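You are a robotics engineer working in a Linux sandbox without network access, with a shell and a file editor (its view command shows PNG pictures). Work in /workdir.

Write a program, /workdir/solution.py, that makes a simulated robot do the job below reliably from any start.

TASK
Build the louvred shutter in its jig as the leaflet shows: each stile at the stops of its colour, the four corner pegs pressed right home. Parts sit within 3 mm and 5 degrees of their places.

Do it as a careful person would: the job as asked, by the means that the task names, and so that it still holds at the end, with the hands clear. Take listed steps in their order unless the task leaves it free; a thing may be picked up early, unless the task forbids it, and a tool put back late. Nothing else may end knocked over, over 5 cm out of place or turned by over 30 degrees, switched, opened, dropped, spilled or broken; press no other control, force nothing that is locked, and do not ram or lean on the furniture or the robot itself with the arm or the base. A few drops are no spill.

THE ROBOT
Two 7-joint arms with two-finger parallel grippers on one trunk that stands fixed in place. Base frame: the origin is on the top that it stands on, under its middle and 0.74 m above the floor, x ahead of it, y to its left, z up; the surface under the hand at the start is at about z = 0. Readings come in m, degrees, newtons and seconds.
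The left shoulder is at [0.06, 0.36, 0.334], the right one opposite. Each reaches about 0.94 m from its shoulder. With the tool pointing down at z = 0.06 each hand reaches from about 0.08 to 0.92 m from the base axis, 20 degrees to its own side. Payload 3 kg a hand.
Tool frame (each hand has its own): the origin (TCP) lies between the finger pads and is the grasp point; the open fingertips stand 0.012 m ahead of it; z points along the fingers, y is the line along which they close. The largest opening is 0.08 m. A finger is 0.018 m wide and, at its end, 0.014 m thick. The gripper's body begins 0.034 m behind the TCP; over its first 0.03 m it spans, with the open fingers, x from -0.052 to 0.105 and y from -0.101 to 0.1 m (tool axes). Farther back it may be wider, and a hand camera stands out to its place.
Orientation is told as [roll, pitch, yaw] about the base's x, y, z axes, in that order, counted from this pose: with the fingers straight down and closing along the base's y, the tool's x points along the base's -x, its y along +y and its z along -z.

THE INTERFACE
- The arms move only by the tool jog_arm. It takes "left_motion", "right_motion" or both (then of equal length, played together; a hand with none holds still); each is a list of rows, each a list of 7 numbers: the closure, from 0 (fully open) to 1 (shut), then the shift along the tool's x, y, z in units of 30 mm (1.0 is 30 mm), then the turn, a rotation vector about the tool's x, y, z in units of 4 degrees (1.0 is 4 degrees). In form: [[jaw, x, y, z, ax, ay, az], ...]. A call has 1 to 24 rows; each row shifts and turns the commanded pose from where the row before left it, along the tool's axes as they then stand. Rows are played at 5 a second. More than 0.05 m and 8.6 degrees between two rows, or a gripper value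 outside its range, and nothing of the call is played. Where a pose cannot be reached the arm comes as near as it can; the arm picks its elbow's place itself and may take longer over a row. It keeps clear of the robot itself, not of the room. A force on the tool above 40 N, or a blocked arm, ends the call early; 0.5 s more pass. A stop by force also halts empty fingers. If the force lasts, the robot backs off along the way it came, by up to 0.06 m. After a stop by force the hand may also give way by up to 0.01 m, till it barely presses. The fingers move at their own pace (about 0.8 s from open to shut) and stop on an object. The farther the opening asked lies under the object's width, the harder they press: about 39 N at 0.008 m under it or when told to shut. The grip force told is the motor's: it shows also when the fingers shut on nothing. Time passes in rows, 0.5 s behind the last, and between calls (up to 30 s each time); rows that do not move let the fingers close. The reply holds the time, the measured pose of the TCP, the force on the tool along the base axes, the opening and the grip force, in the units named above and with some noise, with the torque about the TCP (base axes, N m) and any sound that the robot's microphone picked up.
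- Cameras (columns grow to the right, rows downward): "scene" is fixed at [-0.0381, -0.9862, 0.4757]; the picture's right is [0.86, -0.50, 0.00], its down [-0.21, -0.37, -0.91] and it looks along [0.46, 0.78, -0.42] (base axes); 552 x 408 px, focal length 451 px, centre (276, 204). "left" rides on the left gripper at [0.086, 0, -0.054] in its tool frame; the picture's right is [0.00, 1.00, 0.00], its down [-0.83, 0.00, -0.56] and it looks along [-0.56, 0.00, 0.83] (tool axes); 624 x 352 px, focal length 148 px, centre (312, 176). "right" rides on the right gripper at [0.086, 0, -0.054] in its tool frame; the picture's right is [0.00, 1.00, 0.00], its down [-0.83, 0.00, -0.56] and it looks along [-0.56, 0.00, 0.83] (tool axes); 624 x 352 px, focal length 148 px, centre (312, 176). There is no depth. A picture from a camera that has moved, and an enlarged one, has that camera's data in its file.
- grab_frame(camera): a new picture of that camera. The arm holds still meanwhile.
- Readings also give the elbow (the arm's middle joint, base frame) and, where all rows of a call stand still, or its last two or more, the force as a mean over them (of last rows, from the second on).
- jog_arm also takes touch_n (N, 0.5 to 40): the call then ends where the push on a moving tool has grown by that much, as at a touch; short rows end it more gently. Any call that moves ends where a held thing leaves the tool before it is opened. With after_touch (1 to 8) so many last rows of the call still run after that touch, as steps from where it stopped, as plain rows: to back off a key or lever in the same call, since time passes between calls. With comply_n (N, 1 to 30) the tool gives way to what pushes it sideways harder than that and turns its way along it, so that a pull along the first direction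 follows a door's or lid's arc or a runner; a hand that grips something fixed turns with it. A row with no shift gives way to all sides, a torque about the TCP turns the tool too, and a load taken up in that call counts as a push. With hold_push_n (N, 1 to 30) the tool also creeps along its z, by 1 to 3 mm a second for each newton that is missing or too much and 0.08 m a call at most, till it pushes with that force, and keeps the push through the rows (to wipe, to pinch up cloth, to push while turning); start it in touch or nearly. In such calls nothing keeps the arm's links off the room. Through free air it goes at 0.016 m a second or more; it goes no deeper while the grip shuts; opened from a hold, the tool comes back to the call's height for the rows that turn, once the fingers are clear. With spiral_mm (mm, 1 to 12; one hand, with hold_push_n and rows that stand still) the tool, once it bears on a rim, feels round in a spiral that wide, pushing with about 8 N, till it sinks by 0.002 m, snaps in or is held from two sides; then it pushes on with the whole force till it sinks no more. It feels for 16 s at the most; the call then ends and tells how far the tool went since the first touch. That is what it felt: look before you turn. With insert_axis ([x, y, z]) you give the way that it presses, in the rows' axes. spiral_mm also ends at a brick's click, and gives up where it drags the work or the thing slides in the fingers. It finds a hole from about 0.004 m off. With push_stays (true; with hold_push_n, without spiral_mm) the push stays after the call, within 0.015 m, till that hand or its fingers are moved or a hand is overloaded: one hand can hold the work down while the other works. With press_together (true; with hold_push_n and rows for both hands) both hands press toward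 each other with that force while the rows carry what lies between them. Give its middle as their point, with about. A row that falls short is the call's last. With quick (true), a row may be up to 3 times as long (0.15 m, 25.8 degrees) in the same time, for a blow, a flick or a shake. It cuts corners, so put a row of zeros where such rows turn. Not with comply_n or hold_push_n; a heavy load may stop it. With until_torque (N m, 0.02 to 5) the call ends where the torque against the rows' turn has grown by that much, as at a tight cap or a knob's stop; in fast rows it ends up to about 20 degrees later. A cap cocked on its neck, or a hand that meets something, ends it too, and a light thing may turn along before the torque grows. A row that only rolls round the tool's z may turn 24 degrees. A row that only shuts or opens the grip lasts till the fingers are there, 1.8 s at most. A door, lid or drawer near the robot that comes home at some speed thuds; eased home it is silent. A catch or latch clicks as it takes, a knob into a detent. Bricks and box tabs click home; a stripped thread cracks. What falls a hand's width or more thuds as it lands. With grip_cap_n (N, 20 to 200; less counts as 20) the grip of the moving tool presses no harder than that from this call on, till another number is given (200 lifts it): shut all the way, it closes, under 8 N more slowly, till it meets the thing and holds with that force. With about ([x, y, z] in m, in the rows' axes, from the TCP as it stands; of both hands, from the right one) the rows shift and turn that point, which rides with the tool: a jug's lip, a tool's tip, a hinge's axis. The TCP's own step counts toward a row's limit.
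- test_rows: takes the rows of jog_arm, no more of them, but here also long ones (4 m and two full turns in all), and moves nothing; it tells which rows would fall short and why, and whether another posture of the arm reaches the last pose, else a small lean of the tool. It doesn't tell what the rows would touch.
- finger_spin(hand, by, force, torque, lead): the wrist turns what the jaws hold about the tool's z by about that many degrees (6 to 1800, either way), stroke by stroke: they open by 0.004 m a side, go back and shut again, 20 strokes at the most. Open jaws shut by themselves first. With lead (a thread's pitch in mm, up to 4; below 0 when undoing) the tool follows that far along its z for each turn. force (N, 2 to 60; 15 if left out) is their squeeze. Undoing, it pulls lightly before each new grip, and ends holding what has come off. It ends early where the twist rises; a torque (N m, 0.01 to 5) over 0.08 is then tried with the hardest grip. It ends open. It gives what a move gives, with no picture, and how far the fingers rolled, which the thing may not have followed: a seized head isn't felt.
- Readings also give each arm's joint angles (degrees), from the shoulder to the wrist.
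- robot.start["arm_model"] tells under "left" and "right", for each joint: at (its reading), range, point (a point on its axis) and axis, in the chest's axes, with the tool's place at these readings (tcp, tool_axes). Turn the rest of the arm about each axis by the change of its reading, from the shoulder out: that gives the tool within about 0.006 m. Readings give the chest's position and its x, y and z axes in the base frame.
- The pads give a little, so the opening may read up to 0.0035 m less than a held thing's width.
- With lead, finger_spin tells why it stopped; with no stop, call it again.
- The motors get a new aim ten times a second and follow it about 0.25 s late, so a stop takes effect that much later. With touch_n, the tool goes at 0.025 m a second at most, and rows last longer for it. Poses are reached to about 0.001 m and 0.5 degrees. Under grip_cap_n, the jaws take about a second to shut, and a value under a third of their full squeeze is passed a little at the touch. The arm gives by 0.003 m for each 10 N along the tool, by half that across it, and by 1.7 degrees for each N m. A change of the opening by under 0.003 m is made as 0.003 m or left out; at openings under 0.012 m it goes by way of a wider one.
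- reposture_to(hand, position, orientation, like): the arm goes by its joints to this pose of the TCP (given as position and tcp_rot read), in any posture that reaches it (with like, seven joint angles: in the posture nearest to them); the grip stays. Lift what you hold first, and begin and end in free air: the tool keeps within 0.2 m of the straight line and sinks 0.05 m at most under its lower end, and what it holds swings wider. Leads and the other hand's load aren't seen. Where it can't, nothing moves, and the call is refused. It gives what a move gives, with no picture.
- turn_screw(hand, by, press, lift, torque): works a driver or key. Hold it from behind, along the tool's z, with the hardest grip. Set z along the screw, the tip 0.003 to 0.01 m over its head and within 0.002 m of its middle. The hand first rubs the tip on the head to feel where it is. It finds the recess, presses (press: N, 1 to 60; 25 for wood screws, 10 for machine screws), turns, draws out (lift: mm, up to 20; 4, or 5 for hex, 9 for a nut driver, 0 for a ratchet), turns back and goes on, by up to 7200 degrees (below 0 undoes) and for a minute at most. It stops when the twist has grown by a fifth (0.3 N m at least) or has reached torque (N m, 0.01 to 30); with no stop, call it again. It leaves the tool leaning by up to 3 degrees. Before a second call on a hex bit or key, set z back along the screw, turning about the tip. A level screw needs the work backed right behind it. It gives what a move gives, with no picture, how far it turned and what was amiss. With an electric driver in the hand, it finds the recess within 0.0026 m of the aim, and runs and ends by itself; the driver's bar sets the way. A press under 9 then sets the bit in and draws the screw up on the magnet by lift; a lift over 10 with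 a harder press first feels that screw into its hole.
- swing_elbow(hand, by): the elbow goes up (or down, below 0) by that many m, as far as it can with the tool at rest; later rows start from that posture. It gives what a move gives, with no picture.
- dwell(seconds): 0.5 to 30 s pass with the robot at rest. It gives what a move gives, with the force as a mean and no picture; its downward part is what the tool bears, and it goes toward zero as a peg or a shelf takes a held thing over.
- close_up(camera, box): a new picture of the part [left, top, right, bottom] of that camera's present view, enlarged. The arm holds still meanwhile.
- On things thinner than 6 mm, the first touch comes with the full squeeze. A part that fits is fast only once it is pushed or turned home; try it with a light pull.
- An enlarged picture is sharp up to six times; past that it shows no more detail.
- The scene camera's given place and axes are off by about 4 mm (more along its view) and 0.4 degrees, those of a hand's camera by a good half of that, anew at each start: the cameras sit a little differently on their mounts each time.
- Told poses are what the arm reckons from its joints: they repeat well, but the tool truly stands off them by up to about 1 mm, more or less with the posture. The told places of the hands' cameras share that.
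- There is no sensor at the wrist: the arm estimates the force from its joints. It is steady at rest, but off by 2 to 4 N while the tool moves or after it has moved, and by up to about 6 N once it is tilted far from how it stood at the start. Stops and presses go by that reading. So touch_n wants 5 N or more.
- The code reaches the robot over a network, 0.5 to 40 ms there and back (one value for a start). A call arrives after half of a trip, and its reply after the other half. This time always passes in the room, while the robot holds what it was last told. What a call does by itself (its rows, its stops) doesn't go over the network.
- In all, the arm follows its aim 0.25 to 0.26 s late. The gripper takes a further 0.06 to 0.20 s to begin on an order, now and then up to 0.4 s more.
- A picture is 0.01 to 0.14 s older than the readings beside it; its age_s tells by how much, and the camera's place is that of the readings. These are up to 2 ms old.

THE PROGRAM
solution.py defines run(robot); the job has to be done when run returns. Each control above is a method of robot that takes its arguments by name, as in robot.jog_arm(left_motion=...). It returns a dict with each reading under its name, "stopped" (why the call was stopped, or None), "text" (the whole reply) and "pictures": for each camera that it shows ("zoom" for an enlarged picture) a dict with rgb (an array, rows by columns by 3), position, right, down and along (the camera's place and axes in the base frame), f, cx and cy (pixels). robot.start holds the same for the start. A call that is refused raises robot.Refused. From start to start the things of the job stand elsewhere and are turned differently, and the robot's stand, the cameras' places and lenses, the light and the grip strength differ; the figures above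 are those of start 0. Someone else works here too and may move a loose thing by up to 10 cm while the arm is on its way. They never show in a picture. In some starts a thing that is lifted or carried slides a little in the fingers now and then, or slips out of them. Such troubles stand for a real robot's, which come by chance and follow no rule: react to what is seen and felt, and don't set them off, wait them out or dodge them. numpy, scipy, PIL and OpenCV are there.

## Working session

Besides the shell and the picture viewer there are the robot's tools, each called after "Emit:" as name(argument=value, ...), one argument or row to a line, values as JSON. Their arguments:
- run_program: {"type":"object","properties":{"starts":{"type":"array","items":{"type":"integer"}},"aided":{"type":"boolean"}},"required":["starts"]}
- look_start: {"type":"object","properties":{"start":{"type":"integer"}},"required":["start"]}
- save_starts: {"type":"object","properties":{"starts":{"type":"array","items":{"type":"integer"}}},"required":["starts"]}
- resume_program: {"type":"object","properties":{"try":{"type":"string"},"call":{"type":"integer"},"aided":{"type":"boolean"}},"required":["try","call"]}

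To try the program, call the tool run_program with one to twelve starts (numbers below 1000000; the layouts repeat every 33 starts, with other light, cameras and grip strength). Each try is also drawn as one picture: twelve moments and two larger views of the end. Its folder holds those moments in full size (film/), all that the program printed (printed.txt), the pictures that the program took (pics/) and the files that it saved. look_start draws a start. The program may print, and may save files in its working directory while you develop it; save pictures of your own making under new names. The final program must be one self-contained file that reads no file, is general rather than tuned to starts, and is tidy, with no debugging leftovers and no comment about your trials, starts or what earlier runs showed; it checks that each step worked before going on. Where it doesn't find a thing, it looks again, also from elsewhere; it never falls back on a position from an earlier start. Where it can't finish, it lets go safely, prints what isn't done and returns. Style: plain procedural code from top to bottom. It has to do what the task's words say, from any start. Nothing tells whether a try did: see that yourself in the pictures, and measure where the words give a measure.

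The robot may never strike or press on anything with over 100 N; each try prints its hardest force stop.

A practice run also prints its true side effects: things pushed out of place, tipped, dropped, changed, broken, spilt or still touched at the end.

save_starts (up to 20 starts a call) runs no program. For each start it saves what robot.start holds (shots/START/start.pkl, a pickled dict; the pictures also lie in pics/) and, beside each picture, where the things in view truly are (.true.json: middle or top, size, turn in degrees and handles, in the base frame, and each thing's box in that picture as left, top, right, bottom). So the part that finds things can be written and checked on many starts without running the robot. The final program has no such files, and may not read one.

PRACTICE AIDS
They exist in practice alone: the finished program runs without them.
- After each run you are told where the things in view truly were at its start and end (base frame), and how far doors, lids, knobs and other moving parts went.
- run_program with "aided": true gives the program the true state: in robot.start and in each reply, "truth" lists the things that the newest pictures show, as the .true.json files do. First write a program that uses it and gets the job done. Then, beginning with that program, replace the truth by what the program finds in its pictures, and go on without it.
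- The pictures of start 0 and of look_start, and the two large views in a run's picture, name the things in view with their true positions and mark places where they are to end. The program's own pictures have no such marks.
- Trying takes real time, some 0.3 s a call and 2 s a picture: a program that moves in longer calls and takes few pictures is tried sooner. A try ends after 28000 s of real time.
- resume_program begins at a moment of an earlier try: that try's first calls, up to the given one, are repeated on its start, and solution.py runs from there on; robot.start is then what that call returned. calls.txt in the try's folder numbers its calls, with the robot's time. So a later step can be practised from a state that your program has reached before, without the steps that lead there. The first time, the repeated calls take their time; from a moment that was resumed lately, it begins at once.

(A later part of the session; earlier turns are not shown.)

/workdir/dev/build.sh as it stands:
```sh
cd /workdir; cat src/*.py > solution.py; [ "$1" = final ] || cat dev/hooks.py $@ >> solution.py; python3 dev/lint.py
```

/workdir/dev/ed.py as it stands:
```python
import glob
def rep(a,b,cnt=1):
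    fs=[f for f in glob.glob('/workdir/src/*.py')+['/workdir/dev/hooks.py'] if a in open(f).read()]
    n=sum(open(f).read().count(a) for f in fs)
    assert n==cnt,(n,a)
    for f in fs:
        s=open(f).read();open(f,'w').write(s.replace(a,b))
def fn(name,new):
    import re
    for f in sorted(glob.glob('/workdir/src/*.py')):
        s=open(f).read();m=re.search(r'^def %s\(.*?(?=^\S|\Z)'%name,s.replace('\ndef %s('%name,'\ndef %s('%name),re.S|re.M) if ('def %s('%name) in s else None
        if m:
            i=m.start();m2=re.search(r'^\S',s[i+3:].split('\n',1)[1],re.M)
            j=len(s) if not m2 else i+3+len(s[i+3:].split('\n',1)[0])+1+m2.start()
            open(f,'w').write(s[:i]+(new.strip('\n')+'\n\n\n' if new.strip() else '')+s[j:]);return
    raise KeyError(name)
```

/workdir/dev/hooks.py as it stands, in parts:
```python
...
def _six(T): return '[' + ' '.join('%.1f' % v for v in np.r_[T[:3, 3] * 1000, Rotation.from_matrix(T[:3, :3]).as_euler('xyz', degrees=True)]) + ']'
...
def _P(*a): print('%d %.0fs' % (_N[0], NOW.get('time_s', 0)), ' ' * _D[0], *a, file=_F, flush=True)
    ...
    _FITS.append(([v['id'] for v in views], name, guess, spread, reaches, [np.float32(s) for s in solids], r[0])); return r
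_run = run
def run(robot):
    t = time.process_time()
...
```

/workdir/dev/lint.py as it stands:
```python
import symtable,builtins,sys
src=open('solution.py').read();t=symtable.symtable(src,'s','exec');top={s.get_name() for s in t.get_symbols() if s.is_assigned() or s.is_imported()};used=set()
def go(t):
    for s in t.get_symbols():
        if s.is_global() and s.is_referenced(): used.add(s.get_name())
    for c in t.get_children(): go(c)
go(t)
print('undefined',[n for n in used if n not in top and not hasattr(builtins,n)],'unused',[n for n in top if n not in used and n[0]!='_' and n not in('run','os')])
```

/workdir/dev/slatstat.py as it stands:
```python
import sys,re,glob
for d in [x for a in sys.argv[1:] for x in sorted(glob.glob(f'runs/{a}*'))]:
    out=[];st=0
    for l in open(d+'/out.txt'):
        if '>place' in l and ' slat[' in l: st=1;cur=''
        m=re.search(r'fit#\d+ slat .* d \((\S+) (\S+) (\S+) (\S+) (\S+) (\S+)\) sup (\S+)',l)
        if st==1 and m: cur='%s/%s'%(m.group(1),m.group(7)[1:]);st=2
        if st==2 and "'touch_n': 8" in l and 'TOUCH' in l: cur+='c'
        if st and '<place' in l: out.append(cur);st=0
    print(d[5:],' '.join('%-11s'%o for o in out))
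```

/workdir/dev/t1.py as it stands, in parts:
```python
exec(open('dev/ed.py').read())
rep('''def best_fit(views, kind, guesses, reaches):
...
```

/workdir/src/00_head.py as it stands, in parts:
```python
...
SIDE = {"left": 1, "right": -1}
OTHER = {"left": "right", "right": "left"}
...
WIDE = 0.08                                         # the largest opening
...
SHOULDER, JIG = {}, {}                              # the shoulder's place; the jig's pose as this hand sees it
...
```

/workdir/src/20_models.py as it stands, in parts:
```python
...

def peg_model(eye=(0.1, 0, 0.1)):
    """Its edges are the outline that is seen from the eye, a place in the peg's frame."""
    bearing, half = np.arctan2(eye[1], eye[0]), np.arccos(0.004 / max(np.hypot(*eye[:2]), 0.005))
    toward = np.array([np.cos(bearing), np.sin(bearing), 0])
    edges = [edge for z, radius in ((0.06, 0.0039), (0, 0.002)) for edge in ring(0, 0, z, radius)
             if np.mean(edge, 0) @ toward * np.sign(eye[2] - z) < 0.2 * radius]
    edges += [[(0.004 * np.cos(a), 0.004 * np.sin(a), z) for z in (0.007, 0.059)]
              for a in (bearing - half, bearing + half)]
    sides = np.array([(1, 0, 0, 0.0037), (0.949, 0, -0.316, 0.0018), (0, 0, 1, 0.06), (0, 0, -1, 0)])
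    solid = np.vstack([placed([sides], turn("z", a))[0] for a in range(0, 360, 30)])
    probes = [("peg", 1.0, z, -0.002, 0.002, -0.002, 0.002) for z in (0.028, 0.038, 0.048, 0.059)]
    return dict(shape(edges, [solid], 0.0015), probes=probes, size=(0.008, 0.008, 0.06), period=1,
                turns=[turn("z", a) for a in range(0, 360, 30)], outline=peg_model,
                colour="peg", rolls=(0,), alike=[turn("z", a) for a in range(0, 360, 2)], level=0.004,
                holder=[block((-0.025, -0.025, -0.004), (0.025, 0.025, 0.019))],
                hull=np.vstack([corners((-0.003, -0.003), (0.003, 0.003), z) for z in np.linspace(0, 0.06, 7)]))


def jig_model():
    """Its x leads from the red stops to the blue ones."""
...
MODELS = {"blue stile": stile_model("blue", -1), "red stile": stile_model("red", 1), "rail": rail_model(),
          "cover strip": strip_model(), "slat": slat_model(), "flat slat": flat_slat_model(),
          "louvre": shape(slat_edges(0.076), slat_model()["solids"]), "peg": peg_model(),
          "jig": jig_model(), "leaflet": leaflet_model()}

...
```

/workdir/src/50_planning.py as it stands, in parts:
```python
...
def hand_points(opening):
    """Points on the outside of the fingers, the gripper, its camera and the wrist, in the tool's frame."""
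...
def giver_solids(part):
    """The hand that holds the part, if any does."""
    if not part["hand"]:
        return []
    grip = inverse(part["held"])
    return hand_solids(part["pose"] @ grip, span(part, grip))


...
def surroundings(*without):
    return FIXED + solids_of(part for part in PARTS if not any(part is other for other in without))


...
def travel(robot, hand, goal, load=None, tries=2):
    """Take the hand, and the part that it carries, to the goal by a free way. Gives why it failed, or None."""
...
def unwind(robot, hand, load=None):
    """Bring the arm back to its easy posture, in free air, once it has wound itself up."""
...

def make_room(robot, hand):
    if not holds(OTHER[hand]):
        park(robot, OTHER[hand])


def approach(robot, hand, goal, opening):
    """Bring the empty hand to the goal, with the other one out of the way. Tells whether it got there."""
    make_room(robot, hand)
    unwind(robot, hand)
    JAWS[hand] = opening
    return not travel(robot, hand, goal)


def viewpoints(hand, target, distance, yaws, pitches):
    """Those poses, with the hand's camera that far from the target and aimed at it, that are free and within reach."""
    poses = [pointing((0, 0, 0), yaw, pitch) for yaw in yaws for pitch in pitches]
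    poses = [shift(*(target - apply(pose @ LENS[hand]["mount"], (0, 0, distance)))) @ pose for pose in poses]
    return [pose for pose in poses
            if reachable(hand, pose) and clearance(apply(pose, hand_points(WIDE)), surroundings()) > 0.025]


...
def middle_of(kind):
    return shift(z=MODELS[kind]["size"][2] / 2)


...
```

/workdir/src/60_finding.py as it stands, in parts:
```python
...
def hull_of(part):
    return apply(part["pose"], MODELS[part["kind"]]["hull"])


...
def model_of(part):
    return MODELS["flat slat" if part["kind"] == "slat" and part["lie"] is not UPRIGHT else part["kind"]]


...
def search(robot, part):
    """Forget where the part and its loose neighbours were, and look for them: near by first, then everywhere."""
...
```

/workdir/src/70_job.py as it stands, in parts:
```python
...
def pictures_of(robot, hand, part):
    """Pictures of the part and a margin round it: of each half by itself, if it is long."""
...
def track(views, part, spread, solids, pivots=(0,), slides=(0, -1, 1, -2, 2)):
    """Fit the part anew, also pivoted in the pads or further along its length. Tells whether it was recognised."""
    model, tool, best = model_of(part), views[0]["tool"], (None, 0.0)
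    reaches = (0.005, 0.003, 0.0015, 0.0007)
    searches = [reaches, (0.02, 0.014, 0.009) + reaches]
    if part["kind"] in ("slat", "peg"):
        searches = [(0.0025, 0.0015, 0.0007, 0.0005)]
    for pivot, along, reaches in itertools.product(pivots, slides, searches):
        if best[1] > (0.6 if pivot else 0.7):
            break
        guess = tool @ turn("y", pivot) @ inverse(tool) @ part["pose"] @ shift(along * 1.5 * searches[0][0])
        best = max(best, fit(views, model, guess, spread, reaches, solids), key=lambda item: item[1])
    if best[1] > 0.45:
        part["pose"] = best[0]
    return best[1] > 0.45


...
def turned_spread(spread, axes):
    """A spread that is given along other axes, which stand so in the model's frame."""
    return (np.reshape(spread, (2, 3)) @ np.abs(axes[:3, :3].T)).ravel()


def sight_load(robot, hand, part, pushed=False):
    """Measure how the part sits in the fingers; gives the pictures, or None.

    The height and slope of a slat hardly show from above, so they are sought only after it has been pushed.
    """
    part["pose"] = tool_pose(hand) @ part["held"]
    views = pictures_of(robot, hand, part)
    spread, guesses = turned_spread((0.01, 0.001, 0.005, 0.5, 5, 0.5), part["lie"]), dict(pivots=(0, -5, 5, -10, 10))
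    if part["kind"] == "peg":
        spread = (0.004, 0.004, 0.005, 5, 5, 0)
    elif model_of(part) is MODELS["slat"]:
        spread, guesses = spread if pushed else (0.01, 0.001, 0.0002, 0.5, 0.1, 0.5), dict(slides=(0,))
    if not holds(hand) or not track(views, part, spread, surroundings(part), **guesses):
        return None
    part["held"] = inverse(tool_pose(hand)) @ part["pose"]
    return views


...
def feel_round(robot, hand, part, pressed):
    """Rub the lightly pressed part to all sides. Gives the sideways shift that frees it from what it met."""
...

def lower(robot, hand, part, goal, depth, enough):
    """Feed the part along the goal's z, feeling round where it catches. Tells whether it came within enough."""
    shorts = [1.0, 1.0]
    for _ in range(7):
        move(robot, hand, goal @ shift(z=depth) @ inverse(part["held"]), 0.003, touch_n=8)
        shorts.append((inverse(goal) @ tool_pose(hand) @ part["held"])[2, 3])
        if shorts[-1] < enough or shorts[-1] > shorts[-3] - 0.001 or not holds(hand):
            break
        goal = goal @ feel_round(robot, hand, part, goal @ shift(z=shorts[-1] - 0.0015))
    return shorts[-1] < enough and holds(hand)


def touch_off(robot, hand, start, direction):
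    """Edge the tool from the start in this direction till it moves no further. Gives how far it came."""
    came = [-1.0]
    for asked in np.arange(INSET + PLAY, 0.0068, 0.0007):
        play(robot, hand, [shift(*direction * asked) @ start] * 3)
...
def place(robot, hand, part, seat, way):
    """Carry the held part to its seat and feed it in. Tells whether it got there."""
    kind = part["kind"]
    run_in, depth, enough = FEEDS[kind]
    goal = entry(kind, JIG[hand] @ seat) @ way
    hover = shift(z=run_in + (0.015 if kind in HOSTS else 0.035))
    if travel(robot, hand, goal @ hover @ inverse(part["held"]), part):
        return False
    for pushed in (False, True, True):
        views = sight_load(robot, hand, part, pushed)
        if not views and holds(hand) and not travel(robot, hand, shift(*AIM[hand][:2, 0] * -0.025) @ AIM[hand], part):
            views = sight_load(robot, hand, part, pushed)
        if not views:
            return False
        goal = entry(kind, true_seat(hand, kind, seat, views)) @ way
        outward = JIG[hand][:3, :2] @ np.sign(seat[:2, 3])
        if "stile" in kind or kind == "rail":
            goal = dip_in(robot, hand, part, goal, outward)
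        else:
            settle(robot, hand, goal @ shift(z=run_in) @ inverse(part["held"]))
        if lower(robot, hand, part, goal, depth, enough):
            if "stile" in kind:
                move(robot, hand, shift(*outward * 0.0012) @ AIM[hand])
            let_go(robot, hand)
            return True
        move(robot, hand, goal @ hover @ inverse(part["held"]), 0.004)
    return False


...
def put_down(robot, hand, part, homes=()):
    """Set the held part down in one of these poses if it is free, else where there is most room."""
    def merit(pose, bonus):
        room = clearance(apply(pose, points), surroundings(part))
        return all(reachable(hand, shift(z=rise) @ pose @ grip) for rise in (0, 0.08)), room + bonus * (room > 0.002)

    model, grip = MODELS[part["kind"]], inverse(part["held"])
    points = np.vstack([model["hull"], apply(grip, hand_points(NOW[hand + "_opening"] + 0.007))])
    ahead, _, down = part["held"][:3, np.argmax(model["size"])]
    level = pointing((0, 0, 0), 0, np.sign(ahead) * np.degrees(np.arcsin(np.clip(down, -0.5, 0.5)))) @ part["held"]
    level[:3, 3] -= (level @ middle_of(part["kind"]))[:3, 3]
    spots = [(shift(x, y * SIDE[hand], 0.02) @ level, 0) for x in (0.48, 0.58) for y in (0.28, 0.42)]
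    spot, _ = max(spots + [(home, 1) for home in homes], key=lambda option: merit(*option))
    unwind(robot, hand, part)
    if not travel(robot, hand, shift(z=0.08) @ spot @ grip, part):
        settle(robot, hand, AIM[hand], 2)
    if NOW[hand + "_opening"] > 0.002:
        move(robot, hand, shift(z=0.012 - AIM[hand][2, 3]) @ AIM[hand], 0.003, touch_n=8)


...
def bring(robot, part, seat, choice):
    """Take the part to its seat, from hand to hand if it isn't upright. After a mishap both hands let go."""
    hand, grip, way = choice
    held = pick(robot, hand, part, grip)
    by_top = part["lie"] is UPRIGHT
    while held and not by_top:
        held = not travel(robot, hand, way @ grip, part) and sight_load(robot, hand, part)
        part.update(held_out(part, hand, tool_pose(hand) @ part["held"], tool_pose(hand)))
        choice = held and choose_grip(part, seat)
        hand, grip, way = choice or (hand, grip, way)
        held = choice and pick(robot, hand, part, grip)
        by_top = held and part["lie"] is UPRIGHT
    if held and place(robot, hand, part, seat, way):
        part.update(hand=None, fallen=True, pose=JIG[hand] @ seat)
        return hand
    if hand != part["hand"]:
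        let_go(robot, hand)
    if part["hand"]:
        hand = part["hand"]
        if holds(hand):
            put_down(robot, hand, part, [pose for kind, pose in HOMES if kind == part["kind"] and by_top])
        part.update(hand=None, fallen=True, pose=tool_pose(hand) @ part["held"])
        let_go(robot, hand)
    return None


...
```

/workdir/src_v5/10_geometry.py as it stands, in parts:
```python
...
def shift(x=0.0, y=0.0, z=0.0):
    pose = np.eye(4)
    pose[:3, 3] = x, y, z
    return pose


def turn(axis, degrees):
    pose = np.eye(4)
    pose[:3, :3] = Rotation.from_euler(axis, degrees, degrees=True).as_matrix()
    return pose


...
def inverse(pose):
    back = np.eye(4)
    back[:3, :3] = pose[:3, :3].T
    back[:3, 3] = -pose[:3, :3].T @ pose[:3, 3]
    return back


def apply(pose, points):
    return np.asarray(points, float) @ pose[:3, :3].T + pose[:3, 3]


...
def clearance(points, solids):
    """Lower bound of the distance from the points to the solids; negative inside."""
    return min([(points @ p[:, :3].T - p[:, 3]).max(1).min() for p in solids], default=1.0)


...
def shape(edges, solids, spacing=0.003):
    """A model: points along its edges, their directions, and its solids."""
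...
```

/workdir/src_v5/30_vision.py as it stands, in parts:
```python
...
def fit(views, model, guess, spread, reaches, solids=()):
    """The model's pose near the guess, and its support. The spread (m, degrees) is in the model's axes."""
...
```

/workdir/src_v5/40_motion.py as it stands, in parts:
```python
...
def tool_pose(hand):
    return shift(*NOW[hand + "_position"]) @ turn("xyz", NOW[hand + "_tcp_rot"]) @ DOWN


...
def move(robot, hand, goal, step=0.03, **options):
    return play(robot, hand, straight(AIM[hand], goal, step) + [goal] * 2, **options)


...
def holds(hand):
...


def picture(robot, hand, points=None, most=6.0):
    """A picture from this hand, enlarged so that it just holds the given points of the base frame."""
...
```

```bash
cd /workdir && python3 - <<'P'
exec(open('dev/ed.py').read())
rep('''def peg_model(eye=''','''def slat_face_model(eye=(0, 0.1, 0)):
    """A slat as it is seen from the eye, a place beside and above it in its frame."""
    near = np.sign(eye[1]) * 0.003
    edges = [((-0.085, y, z), (0.085, y, z)) for y, z in ((near, 0.0004), (near, 0.0287), (-0.8 * near, 0.03))]
    edges += [((x, near, 0.002), (x, near, 0.028)) for x in (-0.0872, 0.0872)]
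    return dict(shape(edges, [], 0.002), outline=slat_face_model)


def peg_model(eye=''')
rep('''"peg": peg_model(),
          "jig": jig_model()''','''"slat face": slat_face_model(),
          "peg": peg_model(), "jig": jig_model()''')
fn('sight_load','''
def sight_from_side(robot, hand, part):
    """See with the other hand's camera whether a held slat has sunk or tipped, which hardly shows from above."""
    other, middle, holder = OTHER[hand], part["pose"] @ middle_of("slat"), giver_solids(part)
    poses = [pose for distance in (0.36, 0.44)
             for pose in viewpoints(other, middle[:3, 3], distance, [90 * SIDE[hand]], (-24, -12, 0))
             if clearance(apply(pose, hand_points(WIDE)), holder) > 0.06]
    if not poses or not approach(robot, other, poses[0], WIDE):
        return
    view = picture(robot, other, apply(middle, [(-0.22, 0, 0), (0.22, 0, 0)]))
    view["told"] = JIG[hand] @ inverse(JIG[other]) @ view["told"]
    fits = [fit([view], MODELS["slat face"], tool_pose(hand) @ turn("y", pivot) @ part["held"] @ shift(x, 0, z),
                (0.005, 0, 0.005, 0, 5, 0), (0.004, 0.0025, 0.0015, 0.0007), surroundings(part) + holder[:-1])
            for pivot in (0, -4, 4, -8, 8, -13, 13) for x in (0, -0.005, 0.005) for z in (0, -0.005)]
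    pose, backing = max(fits, key=lambda item: item[1])
    if backing > 0.55 and np.abs(apply(pose, MODELS["slat"]["hull"]) - hull_of(part)).max() > 0.002:
        part["pose"] = pose


def sight_load(robot, hand, part):
    """Measure how the part sits in the fingers; gives the pictures, or None."""
    part["pose"] = tool_pose(hand) @ part["held"]
    spread, guesses = turned_spread((0.01, 0.001, 0.005, 0.5, 5, 0.5), part["lie"]), dict(pivots=(0, -5, 5, -10, 10))
    if part["kind"] == "peg":
        spread = (0.004, 0.004, 0.005, 5, 5, 0)
    elif model_of(part) is MODELS["slat"]:
        sight_from_side(robot, hand, part)
        spread, guesses = (0.01, 0.001, 0.0002, 0.5, 0.1, 0.5), dict(slides=(0,))
    views = pictures_of(robot, hand, part)
    if not holds(hand) or not track(views, part, spread, surroundings(part), **guesses):
        return None
    part["held"] = inverse(tool_pose(hand)) @ part["pose"]
    return views
''')
rep('''    for pushed in (False, True, True):
''','''    for _ in range(4):
''')
rep('sight_load(robot, hand, part, pushed)','sight_load(robot, hand, part)',2)
rep('''        best = max(best, fit(views, model, guess, spread, reaches, solids), key=lambda item: item[1])
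''','''        pose, backing = fit(views, model, guess, spread, reaches, solids)
        if backing > best[1] + 0.04:
            best = pose, backing
''')
rep('''    for _ in range(7):
        move(robot, hand, goal @ shift(z=depth)''','''    for _ in range(2 if part["kind"] == "slat" else 7):
        move(robot, hand, goal @ shift(z=depth)''')
rep('''    unwind(robot, hand, part)
    if not travel(robot, hand, shift(z=0.08) @ spot''','''    make_room(robot, hand)
    unwind(robot, hand, part)
    if not travel(robot, hand, shift(z=0.08) @ spot''')
P
sh dev/build.sh; awk 'length>120' src/*.py
```

```text
undefined [] unused []
```

```bash
cd /workdir && python3 - <<'P'
exec(open('dev/ed.py').read())
rep('''    if not poses or not approach(robot, other, poses[0], WIDE):''','''    if not holds(hand) or not poses or travel(robot, other, poses[0]):''')
fn('lower','''
def lower(robot, hand, part, goal, depth, enough):
    """Feed the part along the goal's z, feeling round where it catches. Tells whether it came within enough.

    A slat gets only one further push, since it soon tips in the fingers.
    """
    shorts = [1.0, 1.0]
    for again in range(2 if part["kind"] == "slat" else 7):
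        if again:
            goal = goal @ feel_round(robot, hand, part, goal @ shift(z=shorts[-1] - 0.0015))
        move(robot, hand, goal @ shift(z=depth) @ inverse(part["held"]), 0.003, touch_n=8)
        shorts.append((inverse(goal) @ tool_pose(hand) @ part["held"])[2, 3])
        if shorts[-1] < enough or shorts[-1] > shorts[-3] - 0.001 or not holds(hand):
            break
    return shorts[-1] < enough and holds(hand)
''')
s=open('dev/hooks.py').read()
s=s.replace('''_run = run
''','''_sfs = sight_from_side
def sight_from_side(robot, hand, part):
    p = part['pose'] @ middle_of('slat'); n = _N[0]; _Q[0] = 1; _sfs(robot, hand, part); _Q[0] = 0
    _P('SIDE', 'v%d' % _N[0] if _N[0] in _VIEWS and _N[0] > n else 'none', _six(inverse(p) @ part['pose'] @ middle_of('slat')))
_run = run
''')
open('dev/hooks.py','w').write(s)
s=open('dev/slatstat.py').read()
s=s.replace("        m=re.search(r'fit#","        if st==1 and ' SIDE ' in l: w=l.replace('[',' ').replace(']',' ').split();cur=('N' if 'none' in l else 'z%sp%s|'%(w[-4],w[-2]) if abs(float(w[-4]))+abs(float(w[-2]))>0 else '')\n        m=re.search(r'fit#").replace("cur='%s/%s'%","cur+='%s/%s'%")
open('dev/slatstat.py','w').write(s)
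P
sh dev/build.sh
```

```text
undefined [] unused []
```

Emit:
run_program(
  starts=[35,40,43,45,46,47,48,49,50,51,52,53],
)

```text
start 35: the program ran to its end; ended at 1159 s after 691 calls; force stops 2, the hardest at 52 N; side effects: none; picture: runs/032_start35/film.png
truly, at the start (base frame, m): front shutter stile middle [0.387, 0.352, 0.018], turned -3.0 degrees; cover strip middle [0.368, 0.427, 0.005], turned 1.0 degrees; shutter rail middle [0.449, -0.308, 0.023], turned -7.0 degrees; back shutter stile middle [0.333, 0.281, 0.018], turned 3.0 degrees; cover strip middle [0.482, 0.565, 0.005], turned -171.0 degrees; shutter rail middle [0.571, -0.347, 0.023], turned -18.0 degrees; louvre slat middle [0.29, -0.213, 0.023], turned -90.0 degrees; louvre slat middle [0.29, -0.247, 0.023], turned -90.0 degrees; louvre slat middle [0.29, -0.281, 0.023], turned -90.0 degrees; louvre slat middle [0.29, -0.315, 0.023], turned -90.0 degrees; louvre slat middle [0.29, -0.349, 0.023], turned -90.0 degrees; louvre slat middle [0.29, -0.383, 0.023], turned -90.0 degrees; louvre slat middle [0.29, -0.417, 0.023], turned -90.0 degrees; corner peg middle [0.267, -0.485, 0.034], turned -90.0 degrees; corner peg middle [0.309, -0.485, 0.034], turned -90.0 degrees; corner peg middle [0.351, -0.485, 0.034], turned -90.0 degrees
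truly, at the end (base frame, m): front shutter stile middle [0.238, 0.03, 0.03], turned -90.0 degrees; cover strip middle [0.432, 0.03, 0.052], turned -90.0 degrees; shutter rail middle [0.335, 0.18, 0.035], turned 90.0 degrees; back shutter stile middle [0.432, 0.03, 0.03], turned -90.0 degrees; cover strip middle [0.238, 0.03, 0.052], turned 90.0 degrees; shutter rail middle [0.335, -0.12, 0.035], turned -90.0 degrees; louvre slat middle [0.335, 0.132, 0.032], turned 90.0 degrees; louvre slat middle [0.335, 0.1, 0.032], turned -90.0 degrees; louvre slat middle [0.335, 0.068, 0.032], turned -90.0 degrees; louvre slat middle [0.336, 0.036, 0.032], turned -90.0 degrees; louvre slat middle [0.336, 0.004, 0.032], turned -90.0 degrees; louvre slat middle [0.336, -0.028, 0.032], turned -90.0 degrees; louvre slat middle [0.336, -0.06, 0.032], turned -90.0 degrees; corner peg middle [0.238, -0.12, 0.045], turned -1.0 degrees; corner peg middle [0.432, 0.18, 0.045], turned -1.0 degrees; corner peg middle [0.432, -0.12, 0.044], turned 57.0 degrees
The shutter is built.

start 40: the program ran to its end; ended at 1165 s after 666 calls; force stops 1, the hardest at 40 N; side effects: none; picture: runs/032_start40/film.png
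truly, at the start (base frame, m): front shutter stile middle [0.437, 0.349, 0.018], turned 0.0 degrees; cover strip middle [0.351, 0.412, 0.005], turned 0.0 degrees; shutter rail middle [0.454, -0.34, 0.023], turned 3.0 degrees; back shutter stile middle [0.334, 0.264, 0.018], turned 2.0 degrees; cover strip middle [0.284, 0.5, 0.005], turned 1.0 degrees; shutter rail middle [0.595, -0.334, 0.023], turned -29.0 degrees; louvre slat middle [0.29, -0.213, 0.023], turned -90.0 degrees; louvre slat middle [0.29, -0.247, 0.023], turned -90.0 degrees; louvre slat middle [0.29, -0.281, 0.023], turned -90.0 degrees; louvre slat middle [0.29, -0.315, 0.023], turned -90.0 degrees; louvre slat middle [0.29, -0.349, 0.023], turned -90.0 degrees; louvre slat middle [0.29, -0.383, 0.023], turned -90.0 degrees; louvre slat middle [0.29, -0.417, 0.023], turned -90.0 degrees; corner peg middle [0.267, -0.485, 0.034], turned -90.0 degrees; corner peg middle [0.309, -0.485, 0.034], turned -90.0 degrees; corner peg middle [0.351, -0.485, 0.034], turned -90.0 degrees
truly, at the end (base frame, m): front shutter stile middle [0.238, 0.03, 0.03], turned -90.0 degrees; cover strip middle [0.432, 0.03, 0.052], turned -90.0 degrees; shutter rail middle [0.335, 0.18, 0.035], turned 90.0 degrees; back shutter stile middle [0.432, 0.03, 0.03], turned -90.0 degrees; cover strip middle [0.238, 0.03, 0.052], turned -90.0 degrees; shutter rail middle [0.335, -0.12, 0.035], turned -90.0 degrees; louvre slat middle [0.334, 0.132, 0.032], turned -90.0 degrees; louvre slat middle [0.335, 0.1, 0.032], turned -90.0 degrees; louvre slat middle [0.335, 0.068, 0.032], turned -90.0 degrees; louvre slat middle [0.335, 0.036, 0.032], turned -90.0 degrees; louvre slat middle [0.334, 0.004, 0.032], turned -90.0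 degrees; louvre slat middle [0.335, -0.028, 0.032], turned -90.0 degrees; louvre slat middle [0.335, -0.06, 0.032], turned -90.0 degrees; corner peg middle [0.239, -0.119, 0.045], turned -4.0 degrees; corner peg middle [0.432, 0.18, 0.045], turned 118.0 degrees; corner peg middle [0.432, -0.12, 0.044], turned -30.0 degrees
The shutter is built.

start 43: the program ran to its end; ended at 1201 s after 736 calls; force stops 0; side effects: none; picture: runs/032_start43/film.png
truly, at the start (base frame, m): front shutter stile middle [0.342, 0.354, 0.018], turned 1.0 degrees; cover strip middle [0.397, 0.413, 0.005], turned -1.0 degrees; shutter rail middle [0.487, -0.282, 0.023], turned 0.0 degrees; back shutter stile middle [0.47, 0.279, 0.018], turned 0.0 degrees; cover strip middle [0.278, 0.511, 0.005], turned 13.0 degrees; shutter rail middle [0.391, -0.581, 0.023], turned 105.0 degrees; louvre slat middle [0.29, -0.213, 0.023], turned -90.0 degrees; louvre slat middle [0.29, -0.247, 0.023], turned -90.0 degrees; louvre slat middle [0.29, -0.281, 0.023], turned -90.0 degrees; louvre slat middle [0.29, -0.315, 0.023], turned -90.0 degrees; louvre slat middle [0.29, -0.349, 0.023], turned -90.0 degrees; louvre slat middle [0.29, -0.383, 0.023], turned -90.0 degrees; louvre slat middle [0.29, -0.417, 0.023], turned -90.0 degrees; corner peg middle [0.267, -0.485, 0.034], turned -90.0 degrees; corner peg middle [0.309, -0.485, 0.034], turned -90.0 degrees; corner peg middle [0.351, -0.485, 0.034], turned -90.0 degrees
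truly, at the end (base frame, m): front shutter stile middle [0.238, 0.03, 0.03], turned -90.0 degrees; cover strip middle [0.432, 0.03, 0.052], turned -90.0 degrees; shutter rail middle [0.335, 0.18, 0.035], turned 90.0 degrees; back shutter stile middle [0.432, 0.03, 0.03], turned -90.0 degrees; cover strip middle [0.238, 0.03, 0.052], turned -90.0 degrees; shutter rail middle [0.335, -0.12, 0.035], turned 90.0 degrees; louvre slat middle [0.336, 0.132, 0.032], turned 90.0 degrees; louvre slat middle [0.335, 0.1, 0.032], turned -90.0 degrees; louvre slat middle [0.335, 0.068, 0.032], turned -90.0 degrees; louvre slat middle [0.335, 0.036, 0.032], turned -90.0 degrees; louvre slat middle [0.336, 0.004, 0.032], turned -90.0 degrees; louvre slat middle [0.335, -0.028, 0.032], turned -90.0 degrees; louvre slat middle [0.334, -0.06, 0.032], turned -90.0 degrees; corner peg middle [0.238, -0.12, 0.045], turned -2.0 degrees; corner peg middle [0.432, 0.18, 0.045], turned 0.0 degrees; corner peg middle [0.432, -0.12, 0.044], turned -33.0 degrees
The shutter is built.

start 45: the program ran to its end; ended at 1007 s after 609 calls; force stops 1, the hardest at 40 N; side effects: none; picture: runs/032_start45/film.png
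truly, at the start (base frame, m): front shutter stile middle [0.385, 0.347, 0.018], turned -3.0 degrees; cover strip middle [0.37, 0.415, 0.005], turned 0.0 degrees; shutter rail middle [0.459, -0.325, 0.023], turned -1.0 degrees; back shutter stile middle [0.357, 0.276, 0.018], turned 3.0 degrees; cover strip middle [0.321, 0.497, 0.005], turned 2.0 degrees; shutter rail middle [0.575, -0.291, 0.023], turned -27.0 degrees; louvre slat middle [0.29, -0.213, 0.023], turned -90.0 degrees; louvre slat middle [0.29, -0.247, 0.023], turned -90.0 degrees; louvre slat middle [0.29, -0.281, 0.023], turned -90.0 degrees; louvre slat middle [0.29, -0.315, 0.023], turned -90.0 degrees; louvre slat middle [0.29, -0.349, 0.023], turned -90.0 degrees; louvre slat middle [0.29, -0.383, 0.023], turned -90.0 degrees; louvre slat middle [0.29, -0.417, 0.023], turned -90.0 degrees; corner peg middle [0.309, -0.485, 0.034], turned -90.0 degrees; corner peg middle [0.351, -0.485, 0.034], turned -90.0 degrees; shutter leaflet middle [0.655, 0.087, 0.133], turned -89.0 degrees
truly, at the end (base frame, m): front shutter stile middle [0.238, 0.03, 0.03], turned -90.0 degrees; cover strip middle [0.432, 0.03, 0.052], turned -90.0 degrees; shutter rail middle [0.335, 0.18, 0.035], turned 90.0 degrees; back shutter stile middle [0.432, 0.03, 0.03], turned -90.0 degrees; cover strip middle [0.238, 0.03, 0.052], turned -90.0 degrees; shutter rail middle [0.335, -0.12, 0.035], turned -90.0 degrees; louvre slat middle [0.335, 0.132, 0.032], turned -90.0 degrees; louvre slat middle [0.334, 0.1, 0.032], turned -90.0 degrees; louvre slat middle [0.335, 0.068, 0.032], turned -90.0 degrees; louvre slat middle [0.335, 0.036, 0.032], turned -90.0 degrees; louvre slat middle [0.335, 0.004, 0.032], turned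 -90.0 degrees; louvre slat middle [0.335, -0.028, 0.032], turned -90.0 degrees; louvre slat middle [0.336, -0.06, 0.032], turned -90.0 degrees; corner peg middle [0.238, -0.119, 0.045], turned -2.0 degrees; corner peg middle [0.432, 0.18, 0.045], turned 0.0 degrees; corner peg middle [0.432, -0.12, 0.044], turned -30.0 degrees
The shutter is built.

start 46: the program ran to its end; ended at 1045 s after 642 calls; force stops 2, the hardest at 42 N; side effects: none; picture: runs/032_start46/film.png
truly, at the start (base frame, m): front shutter stile middle [0.334, 0.337, 0.018], turned 0.0 degrees; cover strip middle [0.403, 0.455, 0.005], turned -2.0 degrees; shutter rail middle [0.518, -0.219, 0.023], turned 76.0 degrees; back shutter stile middle [0.303, 0.249, 0.018], turned 4.0 degrees; cover strip middle [0.413, 0.547, 0.005], turned -11.0 degrees; shutter rail middle [0.533, -0.464, 0.023], turned -157.0 degrees; louvre slat middle [0.29, -0.213, 0.023], turned -90.0 degrees; louvre slat middle [0.29, -0.247, 0.023], turned -90.0 degrees; louvre slat middle [0.29, -0.281, 0.023], turned -90.0 degrees; louvre slat middle [0.29, -0.315, 0.023], turned -90.0 degrees; louvre slat middle [0.29, -0.349, 0.023], turned -90.0 degrees; louvre slat middle [0.29, -0.383, 0.023], turned -90.0 degrees; louvre slat middle [0.29, -0.417, 0.023], turned -90.0 degrees; corner peg middle [0.267, -0.485, 0.034], turned -90.0 degrees; corner peg middle [0.309, -0.485, 0.034], turned -90.0 degrees; corner peg middle [0.351, -0.485, 0.034], turned -90.0 degrees
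truly, at the end (base frame, m): front shutter stile middle [0.238, 0.03, 0.03], turned -90.0 degrees; cover strip middle [0.432, 0.03, 0.052], turned -90.0 degrees; shutter rail middle [0.335, 0.18, 0.035], turned -90.0 degrees; back shutter stile middle [0.432, 0.03, 0.03], turned -90.0 degrees; cover strip middle [0.238, 0.03, 0.052], turned -90.0 degrees; shutter rail middle [0.335, -0.12, 0.035], turned -90.0 degrees; louvre slat middle [0.335, 0.132, 0.032], turned -90.0 degrees; louvre slat middle [0.334, 0.1, 0.032], turned -90.0 degrees; louvre slat middle [0.335, 0.068, 0.032], turned -90.0 degrees; louvre slat middle [0.335, 0.036, 0.032], turned -90.0 degrees; louvre slat middle [0.335, 0.004, 0.032], turned -90.0 degrees; louvre slat middle [0.335, -0.028, 0.032], turned -90.0 degrees; louvre slat middle [0.335, -0.06, 0.032], turned -90.0 degrees; corner peg middle [0.238, -0.12, 0.045], turned 1.0 degrees; corner peg middle [0.432, 0.18, 0.045], turned 0.0 degrees; corner peg middle [0.433, -0.119, 0.045], turned -29.0 degrees
The shutter is built.

start 47: the program ran to its end; ended at 997 s after 598 calls; force stops 0; side effects: none; picture: runs/032_start47/film.png
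truly, at the start (base frame, m): front shutter stile middle [0.37, 0.345, 0.018], turned -175.0 degrees; cover strip middle [0.331, 0.421, 0.005], turned -2.0 degrees; shutter rail middle [0.436, -0.339, 0.023], turned -4.0 degrees; back shutter stile middle [0.33, 0.259, 0.018], turned 6.0 degrees; cover strip middle [0.325, 0.499, 0.005], turned -180.0 degrees; shutter rail middle [0.551, -0.337, 0.023], turned -20.0 degrees; louvre slat middle [0.29, -0.213, 0.023], turned -90.0 degrees; louvre slat middle [0.29, -0.247, 0.023], turned -90.0 degrees; louvre slat middle [0.29, -0.281, 0.023], turned -90.0 degrees; louvre slat middle [0.29, -0.315, 0.023], turned -90.0 degrees; louvre slat middle [0.29, -0.349, 0.023], turned -90.0 degrees; louvre slat middle [0.29, -0.383, 0.023], turned -90.0 degrees; louvre slat middle [0.29, -0.417, 0.023], turned -90.0 degrees; corner peg middle [0.267, -0.485, 0.034], turned -90.0 degrees; corner peg middle [0.309, -0.485, 0.034], turned -90.0 degrees; corner peg middle [0.351, -0.485, 0.034], turned -90.0 degrees
truly, at the end (base frame, m): front shutter stile middle [0.238, 0.03, 0.03], turned -90.0 degrees; cover strip middle [0.432, 0.03, 0.052], turned -90.0 degrees; shutter rail middle [0.335, 0.18, 0.035], turned 90.0 degrees; back shutter stile middle [0.432, 0.03, 0.03], turned -90.0 degrees; cover strip middle [0.238, 0.03, 0.052], turned 90.0 degrees; shutter rail middle [0.335, -0.12, 0.035], turned -90.0 degrees; louvre slat middle [0.334, 0.132, 0.032], turned -90.0 degrees; louvre slat middle [0.335, 0.1, 0.032], turned -90.0 degrees; louvre slat middle [0.335, 0.068, 0.032], turned -90.0 degrees; louvre slat middle [0.336, 0.036, 0.032], turned -90.0 degrees; louvre slat middle [0.335, 0.004, 0.032], turned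 -90.0 degrees; louvre slat middle [0.335, -0.028, 0.032], turned -90.0 degrees; louvre slat middle [0.336, -0.06, 0.032], turned -90.0 degrees; corner peg middle [0.238, -0.12, 0.044], turned 1.0 degrees; corner peg middle [0.432, -0.12, 0.044], turned -33.0 degrees
The shutter is built.

start 48: the program ran to its end; ended at 3398 s after 2017 calls; force stops 0; side effects: lv peg1 on the floor; picture: runs/032_start48/film.png
truly, at the start (base frame, m): front shutter stile middle [0.405, 0.34, 0.018], turned 1.0 degrees; cover strip middle [0.384, 0.43, 0.005], turned -1.0 degrees; shutter rail middle [0.424, -0.328, 0.023], turned -4.0 degrees; back shutter stile middle [0.37, 0.258, 0.018], turned 2.0 degrees; cover strip middle [0.417, 0.553, 0.005], turned -18.0 degrees; shutter rail middle [0.505, -0.202, 0.023], turned -173.0 degrees; louvre slat middle [0.29, -0.213, 0.023], turned -90.0 degrees; louvre slat middle [0.29, -0.247, 0.023], turned -90.0 degrees; louvre slat middle [0.29, -0.281, 0.023], turned -90.0 degrees; louvre slat middle [0.29, -0.315, 0.023], turned -90.0 degrees; louvre slat middle [0.29, -0.349, 0.023], turned -90.0 degrees; louvre slat middle [0.29, -0.383, 0.023], turned -90.0 degrees; louvre slat middle [0.29, -0.417, 0.023], turned -90.0 degrees; corner peg middle [0.267, -0.485, 0.034], turned -90.0 degrees; corner peg middle [0.309, -0.485, 0.034], turned -90.0 degrees; corner peg middle [0.351, -0.485, 0.034], turned -90.0 degrees
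truly, at the end (base frame, m): front shutter stile middle [0.238, 0.03, 0.03], turned -90.0 degrees; cover strip middle [0.432, 0.03, 0.052], turned -90.0 degrees; shutter rail middle [0.335, -0.12, 0.035], turned -90.0 degrees; back shutter stile middle [0.432, 0.03, 0.03], turned -90.0 degrees; cover strip middle [0.238, 0.03, 0.052], turned -90.0 degrees; shutter rail middle [0.335, 0.18, 0.035], turned -90.0 degrees; louvre slat middle [0.335, 0.132, 0.032], turned -90.0 degrees; louvre slat middle [0.334, 0.1, 0.032], turned -90.0 degrees; louvre slat middle [0.334, 0.068, 0.032], turned -90.0 degrees; louvre slat middle [0.334, 0.036, 0.032], turned -90.0 degrees; louvre slat middle [0.335, 0.004, 0.032], turned -90.0 degrees; louvre slat middle [0.335, -0.028, 0.032], turned -90.0 degrees; louvre slat middle [0.336, -0.06, 0.032], turned -90.0 degrees; corner peg middle [0.432, -0.12, 0.045], turned -94.0 degrees; corner peg middle [0.238, 0.18, 0.045], turned 136.0 degrees; corner peg middle [0.432, 0.18, 0.045], turned 54.0 degrees
Not done: a peg couldn't be brought into its seat. Still to go in: peg

start 49: the program ran to its end; ended at 1437 s after 806 calls; force stops 0; side effects: none; picture: runs/032_start49/film.png
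truly, at the start (base frame, m): front shutter stile middle [0.37, 0.338, 0.018], turned -1.0 degrees; cover strip middle [0.336, 0.412, 0.005], turned -4.0 degrees; shutter rail middle [0.497, -0.073, 0.023], turned 2.0 degrees; back shutter stile middle [0.343, 0.275, 0.018], turned 2.0 degrees; cover strip middle [0.395, 0.528, 0.005], turned 167.0 degrees; shutter rail middle [0.503, -0.325, 0.023], turned -14.0 degrees; louvre slat middle [0.29, -0.213, 0.023], turned -90.0 degrees; louvre slat middle [0.29, -0.247, 0.023], turned -90.0 degrees; louvre slat middle [0.29, -0.281, 0.023], turned -90.0 degrees; louvre slat middle [0.29, -0.315, 0.023], turned -90.0 degrees; louvre slat middle [0.29, -0.349, 0.023], turned -90.0 degrees; louvre slat middle [0.29, -0.383, 0.023], turned -90.0 degrees; louvre slat middle [0.29, -0.417, 0.023], turned -90.0 degrees; corner peg middle [0.267, -0.485, 0.034], turned -90.0 degrees; corner peg middle [0.309, -0.485, 0.034], turned -90.0 degrees; corner peg middle [0.351, -0.485, 0.034], turned -90.0 degrees
truly, at the end (base frame, m): front shutter stile middle [0.238, 0.03, 0.03], turned -90.0 degrees; cover strip middle [0.432, 0.03, 0.052], turned -90.0 degrees; shutter rail middle [0.335, 0.18, 0.035], turned 90.0 degrees; back shutter stile middle [0.432, 0.03, 0.03], turned -90.0 degrees; cover strip middle [0.239, 0.03, 0.052], turned 90.0 degrees; shutter rail middle [0.335, -0.12, 0.035], turned -90.0 degrees; louvre slat middle [0.335, 0.132, 0.032], turned -90.0 degrees; louvre slat middle [0.335, 0.1, 0.032], turned -90.0 degrees; louvre slat middle [0.336, 0.068, 0.032], turned -90.0 degrees; louvre slat middle [0.334, 0.036, 0.032], turned -90.0 degrees; louvre slat middle [0.335, 0.004, 0.032], turned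 -90.0 degrees; louvre slat middle [0.336, -0.028, 0.032], turned -90.0 degrees; louvre slat middle [0.334, -0.06, 0.032], turned 90.0 degrees; corner peg middle [0.432, -0.12, 0.044], turned -28.0 degrees; corner peg middle [0.337, 0.065, 0.021], turned -89.0 degrees; corner peg middle [0.432, 0.18, 0.045], turned 0.0 degrees
Not done: a peg couldn't be brought into its seat. Still to go in: peg

start 50: the program ran to its end; ended at 1387 s after 829 calls; force stops 0; side effects: none; picture: runs/032_start50/film.png
truly, at the start (base frame, m): front shutter stile middle [0.349, 0.361, 0.018], turned -179.0 degrees; cover strip middle [0.315, 0.435, 0.005], turned 1.0 degrees; shutter rail middle [0.424, -0.287, 0.023], turned -3.0 degrees; back shutter stile middle [0.37, 0.268, 0.018], turned 1.0 degrees; cover strip middle [0.465, 0.574, 0.005], turned -19.0 degrees; shutter rail middle [0.617, -0.308, 0.023], turned 105.0 degrees; louvre slat middle [0.29, -0.213, 0.023], turned -90.0 degrees; louvre slat middle [0.29, -0.247, 0.023], turned -90.0 degrees; louvre slat middle [0.29, -0.281, 0.023], turned -90.0 degrees; louvre slat middle [0.29, -0.315, 0.023], turned -90.0 degrees; louvre slat middle [0.29, -0.349, 0.023], turned -90.0 degrees; louvre slat middle [0.29, -0.383, 0.023], turned -90.0 degrees; louvre slat middle [0.29, -0.417, 0.023], turned -90.0 degrees; corner peg middle [0.309, -0.485, 0.034], turned -90.0 degrees; corner peg middle [0.351, -0.485, 0.034], turned -90.0 degrees; shutter leaflet middle [0.598, -0.008, 0.133], turned -95.0 degrees
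truly, at the end (base frame, m): front shutter stile middle [0.238, 0.03, 0.03], turned -90.0 degrees; cover strip middle [0.432, 0.03, 0.052], turned -90.0 degrees; shutter rail middle [0.335, 0.18, 0.035], turned 90.0 degrees; back shutter stile middle [0.432, 0.03, 0.03], turned -90.0 degrees; cover strip middle [0.238, 0.03, 0.052], turned -90.0 degrees; shutter rail middle [0.335, -0.12, 0.035], turned -90.0 degrees; louvre slat middle [0.334, 0.132, 0.032], turned -90.0 degrees; louvre slat middle [0.335, 0.1, 0.032], turned -90.0 degrees; louvre slat middle [0.336, 0.068, 0.032], turned -90.0 degrees; louvre slat middle [0.335, 0.036, 0.032], turned -90.0 degrees; louvre slat middle [0.335, 0.004, 0.032], turned -90.0 degrees; louvre slat middle [0.336, -0.028, 0.032], turned -90.0 degrees; louvre slat middle [0.335, -0.06, 0.032], turned -90.0 degrees; corner peg middle [0.238, -0.12, 0.045], turned 0.0 degrees; corner peg middle [0.432, -0.12, 0.045], turned -10.0 degrees
The shutter is built.

start 51: the program ran to its end; ended at 996 s after 622 calls; force stops 0; side effects: none; picture: runs/032_start51/film.png
truly, at the start (base frame, m): front shutter stile middle [0.405, 0.335, 0.018], turned -1.0 degrees; cover strip middle [0.322, 0.428, 0.005], turned -5.0 degrees; shutter rail middle [0.427, -0.304, 0.023], turned 1.0 degrees; back shutter stile middle [0.345, 0.261, 0.018], turned -4.0 degrees; cover strip middle [0.402, 0.563, 0.005], turned 174.0 degrees; shutter rail middle [0.514, -0.305, 0.023], turned -1.0 degrees; louvre slat middle [0.29, -0.213, 0.023], turned -90.0 degrees; louvre slat middle [0.29, -0.247, 0.023], turned -90.0 degrees; louvre slat middle [0.29, -0.281, 0.023], turned -90.0 degrees; louvre slat middle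 [0.29, -0.315, 0.023], turned -90.0 degrees; louvre slat middle [0.29, -0.349, 0.023], turned -90.0 degrees; louvre slat middle [0.29, -0.383, 0.023], turned -90.0 degrees; louvre slat middle [0.29, -0.417, 0.023], turned -90.0 degrees; corner peg middle [0.267, -0.485, 0.034], turned -90.0 degrees; corner peg middle [0.309, -0.485, 0.034], turned -90.0 degrees; corner peg middle [0.351, -0.485, 0.034], turned -90.0 degrees
truly, at the end (base frame, m): front shutter stile middle [0.238, 0.03, 0.03], turned -90.0 degrees; cover strip middle [0.432, 0.03, 0.052], turned -90.0 degrees; shutter rail middle [0.335, 0.18, 0.035], turned 90.0 degrees; back shutter stile middle [0.432, 0.03, 0.03], turned -90.0 degrees; cover strip middle [0.238, 0.03, 0.052], turned 90.0 degrees; shutter rail middle [0.335, -0.12, 0.035], turned -90.0 degrees; louvre slat middle [0.336, 0.132, 0.032], turned -90.0 degrees; louvre slat middle [0.336, 0.1, 0.032], turned -90.0 degrees; louvre slat middle [0.335, 0.068, 0.032], turned -90.0 degrees; louvre slat middle [0.336, 0.036, 0.032], turned -90.0 degrees; louvre slat middle [0.335, 0.004, 0.032], turned -90.0 degrees; louvre slat middle [0.335, -0.028, 0.032], turned -90.0 degrees; louvre slat middle [0.335, -0.06, 0.032], turned -90.0 degrees; corner peg middle [0.238, -0.12, 0.044], turned -1.0 degrees; corner peg middle [0.432, 0.18, 0.045], turned 0.0 degrees; corner peg middle [0.432, -0.12, 0.045], turned -30.0 degrees
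The shutter is built.

start 52: the program ran to its end; ended at 1314 s after 704 calls; force stops 0; side effects: none; picture: runs/032_start52/film.png
truly, at the start (base frame, m): front shutter stile middle [0.378, 0.339, 0.018], turned 1.0 degrees; cover strip middle [0.303, 0.425, 0.005], turned 1.0 degrees; shutter rail middle [0.433, -0.309, 0.023], turned -1.0 degrees; back shutter stile middle [0.282, 0.25, 0.018], turned -2.0 degrees; cover strip middle [0.441, 0.543, 0.005], turned 22.0 degrees; shutter rail middle [0.694, -0.347, 0.023], turned 160.0 degrees; louvre slat middle [0.29, -0.213, 0.023], turned -90.0 degrees; louvre slat middle [0.29, -0.247, 0.023], turned -90.0 degrees; louvre slat middle [0.29, -0.281, 0.023], turned -90.0 degrees; louvre slat middle [0.29, -0.315, 0.023], turned -90.0 degrees; louvre slat middle [0.29, -0.349, 0.023], turned -90.0 degrees; louvre slat middle [0.29, -0.383, 0.023], turned -90.0 degrees; louvre slat middle [0.29, -0.417, 0.023], turned -90.0 degrees; corner peg middle [0.267, -0.485, 0.034], turned -90.0 degrees; corner peg middle [0.309, -0.485, 0.034], turned -90.0 degrees; corner peg middle [0.351, -0.485, 0.034], turned -90.0 degrees
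truly, at the end (base frame, m): front shutter stile middle [0.238, 0.03, 0.03], turned -90.0 degrees; cover strip middle [0.238, 0.03, 0.052], turned 90.0 degrees; shutter rail middle [0.335, 0.18, 0.035], turned 90.0 degrees; back shutter stile middle [0.432, 0.03, 0.03], turned -90.0 degrees; cover strip middle [0.432, 0.03, 0.052], turned -90.0 degrees; shutter rail middle [0.335, -0.12, 0.035], turned 90.0 degrees; louvre slat middle [0.335, 0.132, 0.032], turned -90.0 degrees; louvre slat middle [0.335, 0.1, 0.032], turned -90.0 degrees; louvre slat middle [0.336, 0.068, 0.032], turned -90.0 degrees; louvre slat middle [0.335, 0.036, 0.032], turned -90.0 degrees; louvre slat middle [0.335, 0.004, 0.032], turned -90.0 degrees; louvre slat middle [0.335, -0.028, 0.032], turned -90.0 degrees; louvre slat middle [0.334, -0.06, 0.032], turned -90.0 degrees; corner peg middle [0.237, -0.12, 0.045], turned 1.0 degrees; corner peg middle [0.432, 0.18, 0.045], turned 0.0 degrees; corner peg middle [0.432, -0.12, 0.045], turned -29.0 degrees
The shutter is built.

start 53: the program ran to its end; ended at 970 s after 585 calls; force stops 2, the hardest at 55 N; side effects: none; picture: runs/032_start53/film.png
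truly, at the start (base frame, m): front shutter stile middle [0.378, 0.337, 0.018], turned -1.0 degrees; cover strip middle [0.364, 0.416, 0.005], turned 0.0 degrees; shutter rail middle [0.431, -0.316, 0.023], turned 5.0 degrees; back shutter stile middle [0.37, 0.275, 0.018], turned 0.0 degrees; shutter rail middle [0.577, -0.353, 0.023], turned 40.0 degrees; louvre slat middle [0.29, -0.213, 0.023], turned -90.0 degrees; louvre slat middle [0.29, -0.247, 0.023], turned -90.0 degrees; louvre slat middle [0.29, -0.281, 0.023], turned -90.0 degrees; louvre slat middle [0.29, -0.315, 0.023], turned -90.0 degrees; louvre slat middle [0.29, -0.349, 0.023], turned -90.0 degrees; louvre slat middle [0.29, -0.383, 0.023], turned -90.0 degrees; louvre slat middle [0.29, -0.417, 0.023], turned -90.0 degrees; corner peg middle [0.267, -0.485, 0.034], turned -90.0 degrees; corner peg middle [0.309, -0.485, 0.034], turned -90.0 degrees; corner peg middle [0.351, -0.485, 0.034], turned -90.0 degrees; corner peg middle [0.393, -0.485, 0.034], turned -90.0 degrees
truly, at the end (base frame, m): front shutter stile middle [0.238, 0.03, 0.03], turned -90.0 degrees; cover strip middle [0.432, 0.03, 0.052], turned -90.0 degrees; shutter rail middle [0.335, 0.18, 0.035], turned 90.0 degrees; back shutter stile middle [0.432, 0.03, 0.03], turned -90.0 degrees; cover strip middle [0.238, 0.03, 0.052], turned -90.0 degrees; shutter rail middle [0.335, -0.12, 0.035], turned 90.0 degrees; louvre slat middle [0.335, 0.132, 0.032], turned -90.0 degrees; louvre slat middle [0.335, 0.1, 0.032], turned -90.0 degrees; louvre slat middle [0.334, 0.068, 0.032], turned -90.0 degrees; louvre slat middle [0.336, 0.036, 0.032], turned -90.0 degrees; louvre slat middle [0.335, 0.004, 0.032], turned -90.0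 degrees; louvre slat middle [0.336, -0.028, 0.032], turned -90.0 degrees; louvre slat middle [0.334, -0.06, 0.032], turned -90.0 degrees; corner peg middle [0.239, -0.119, 0.044], turned 31.0 degrees; corner peg middle [0.432, 0.18, 0.045], turned 0.0 degrees; corner peg middle [0.433, -0.119, 0.045], turned -30.0 degrees
The shutter is built.
```

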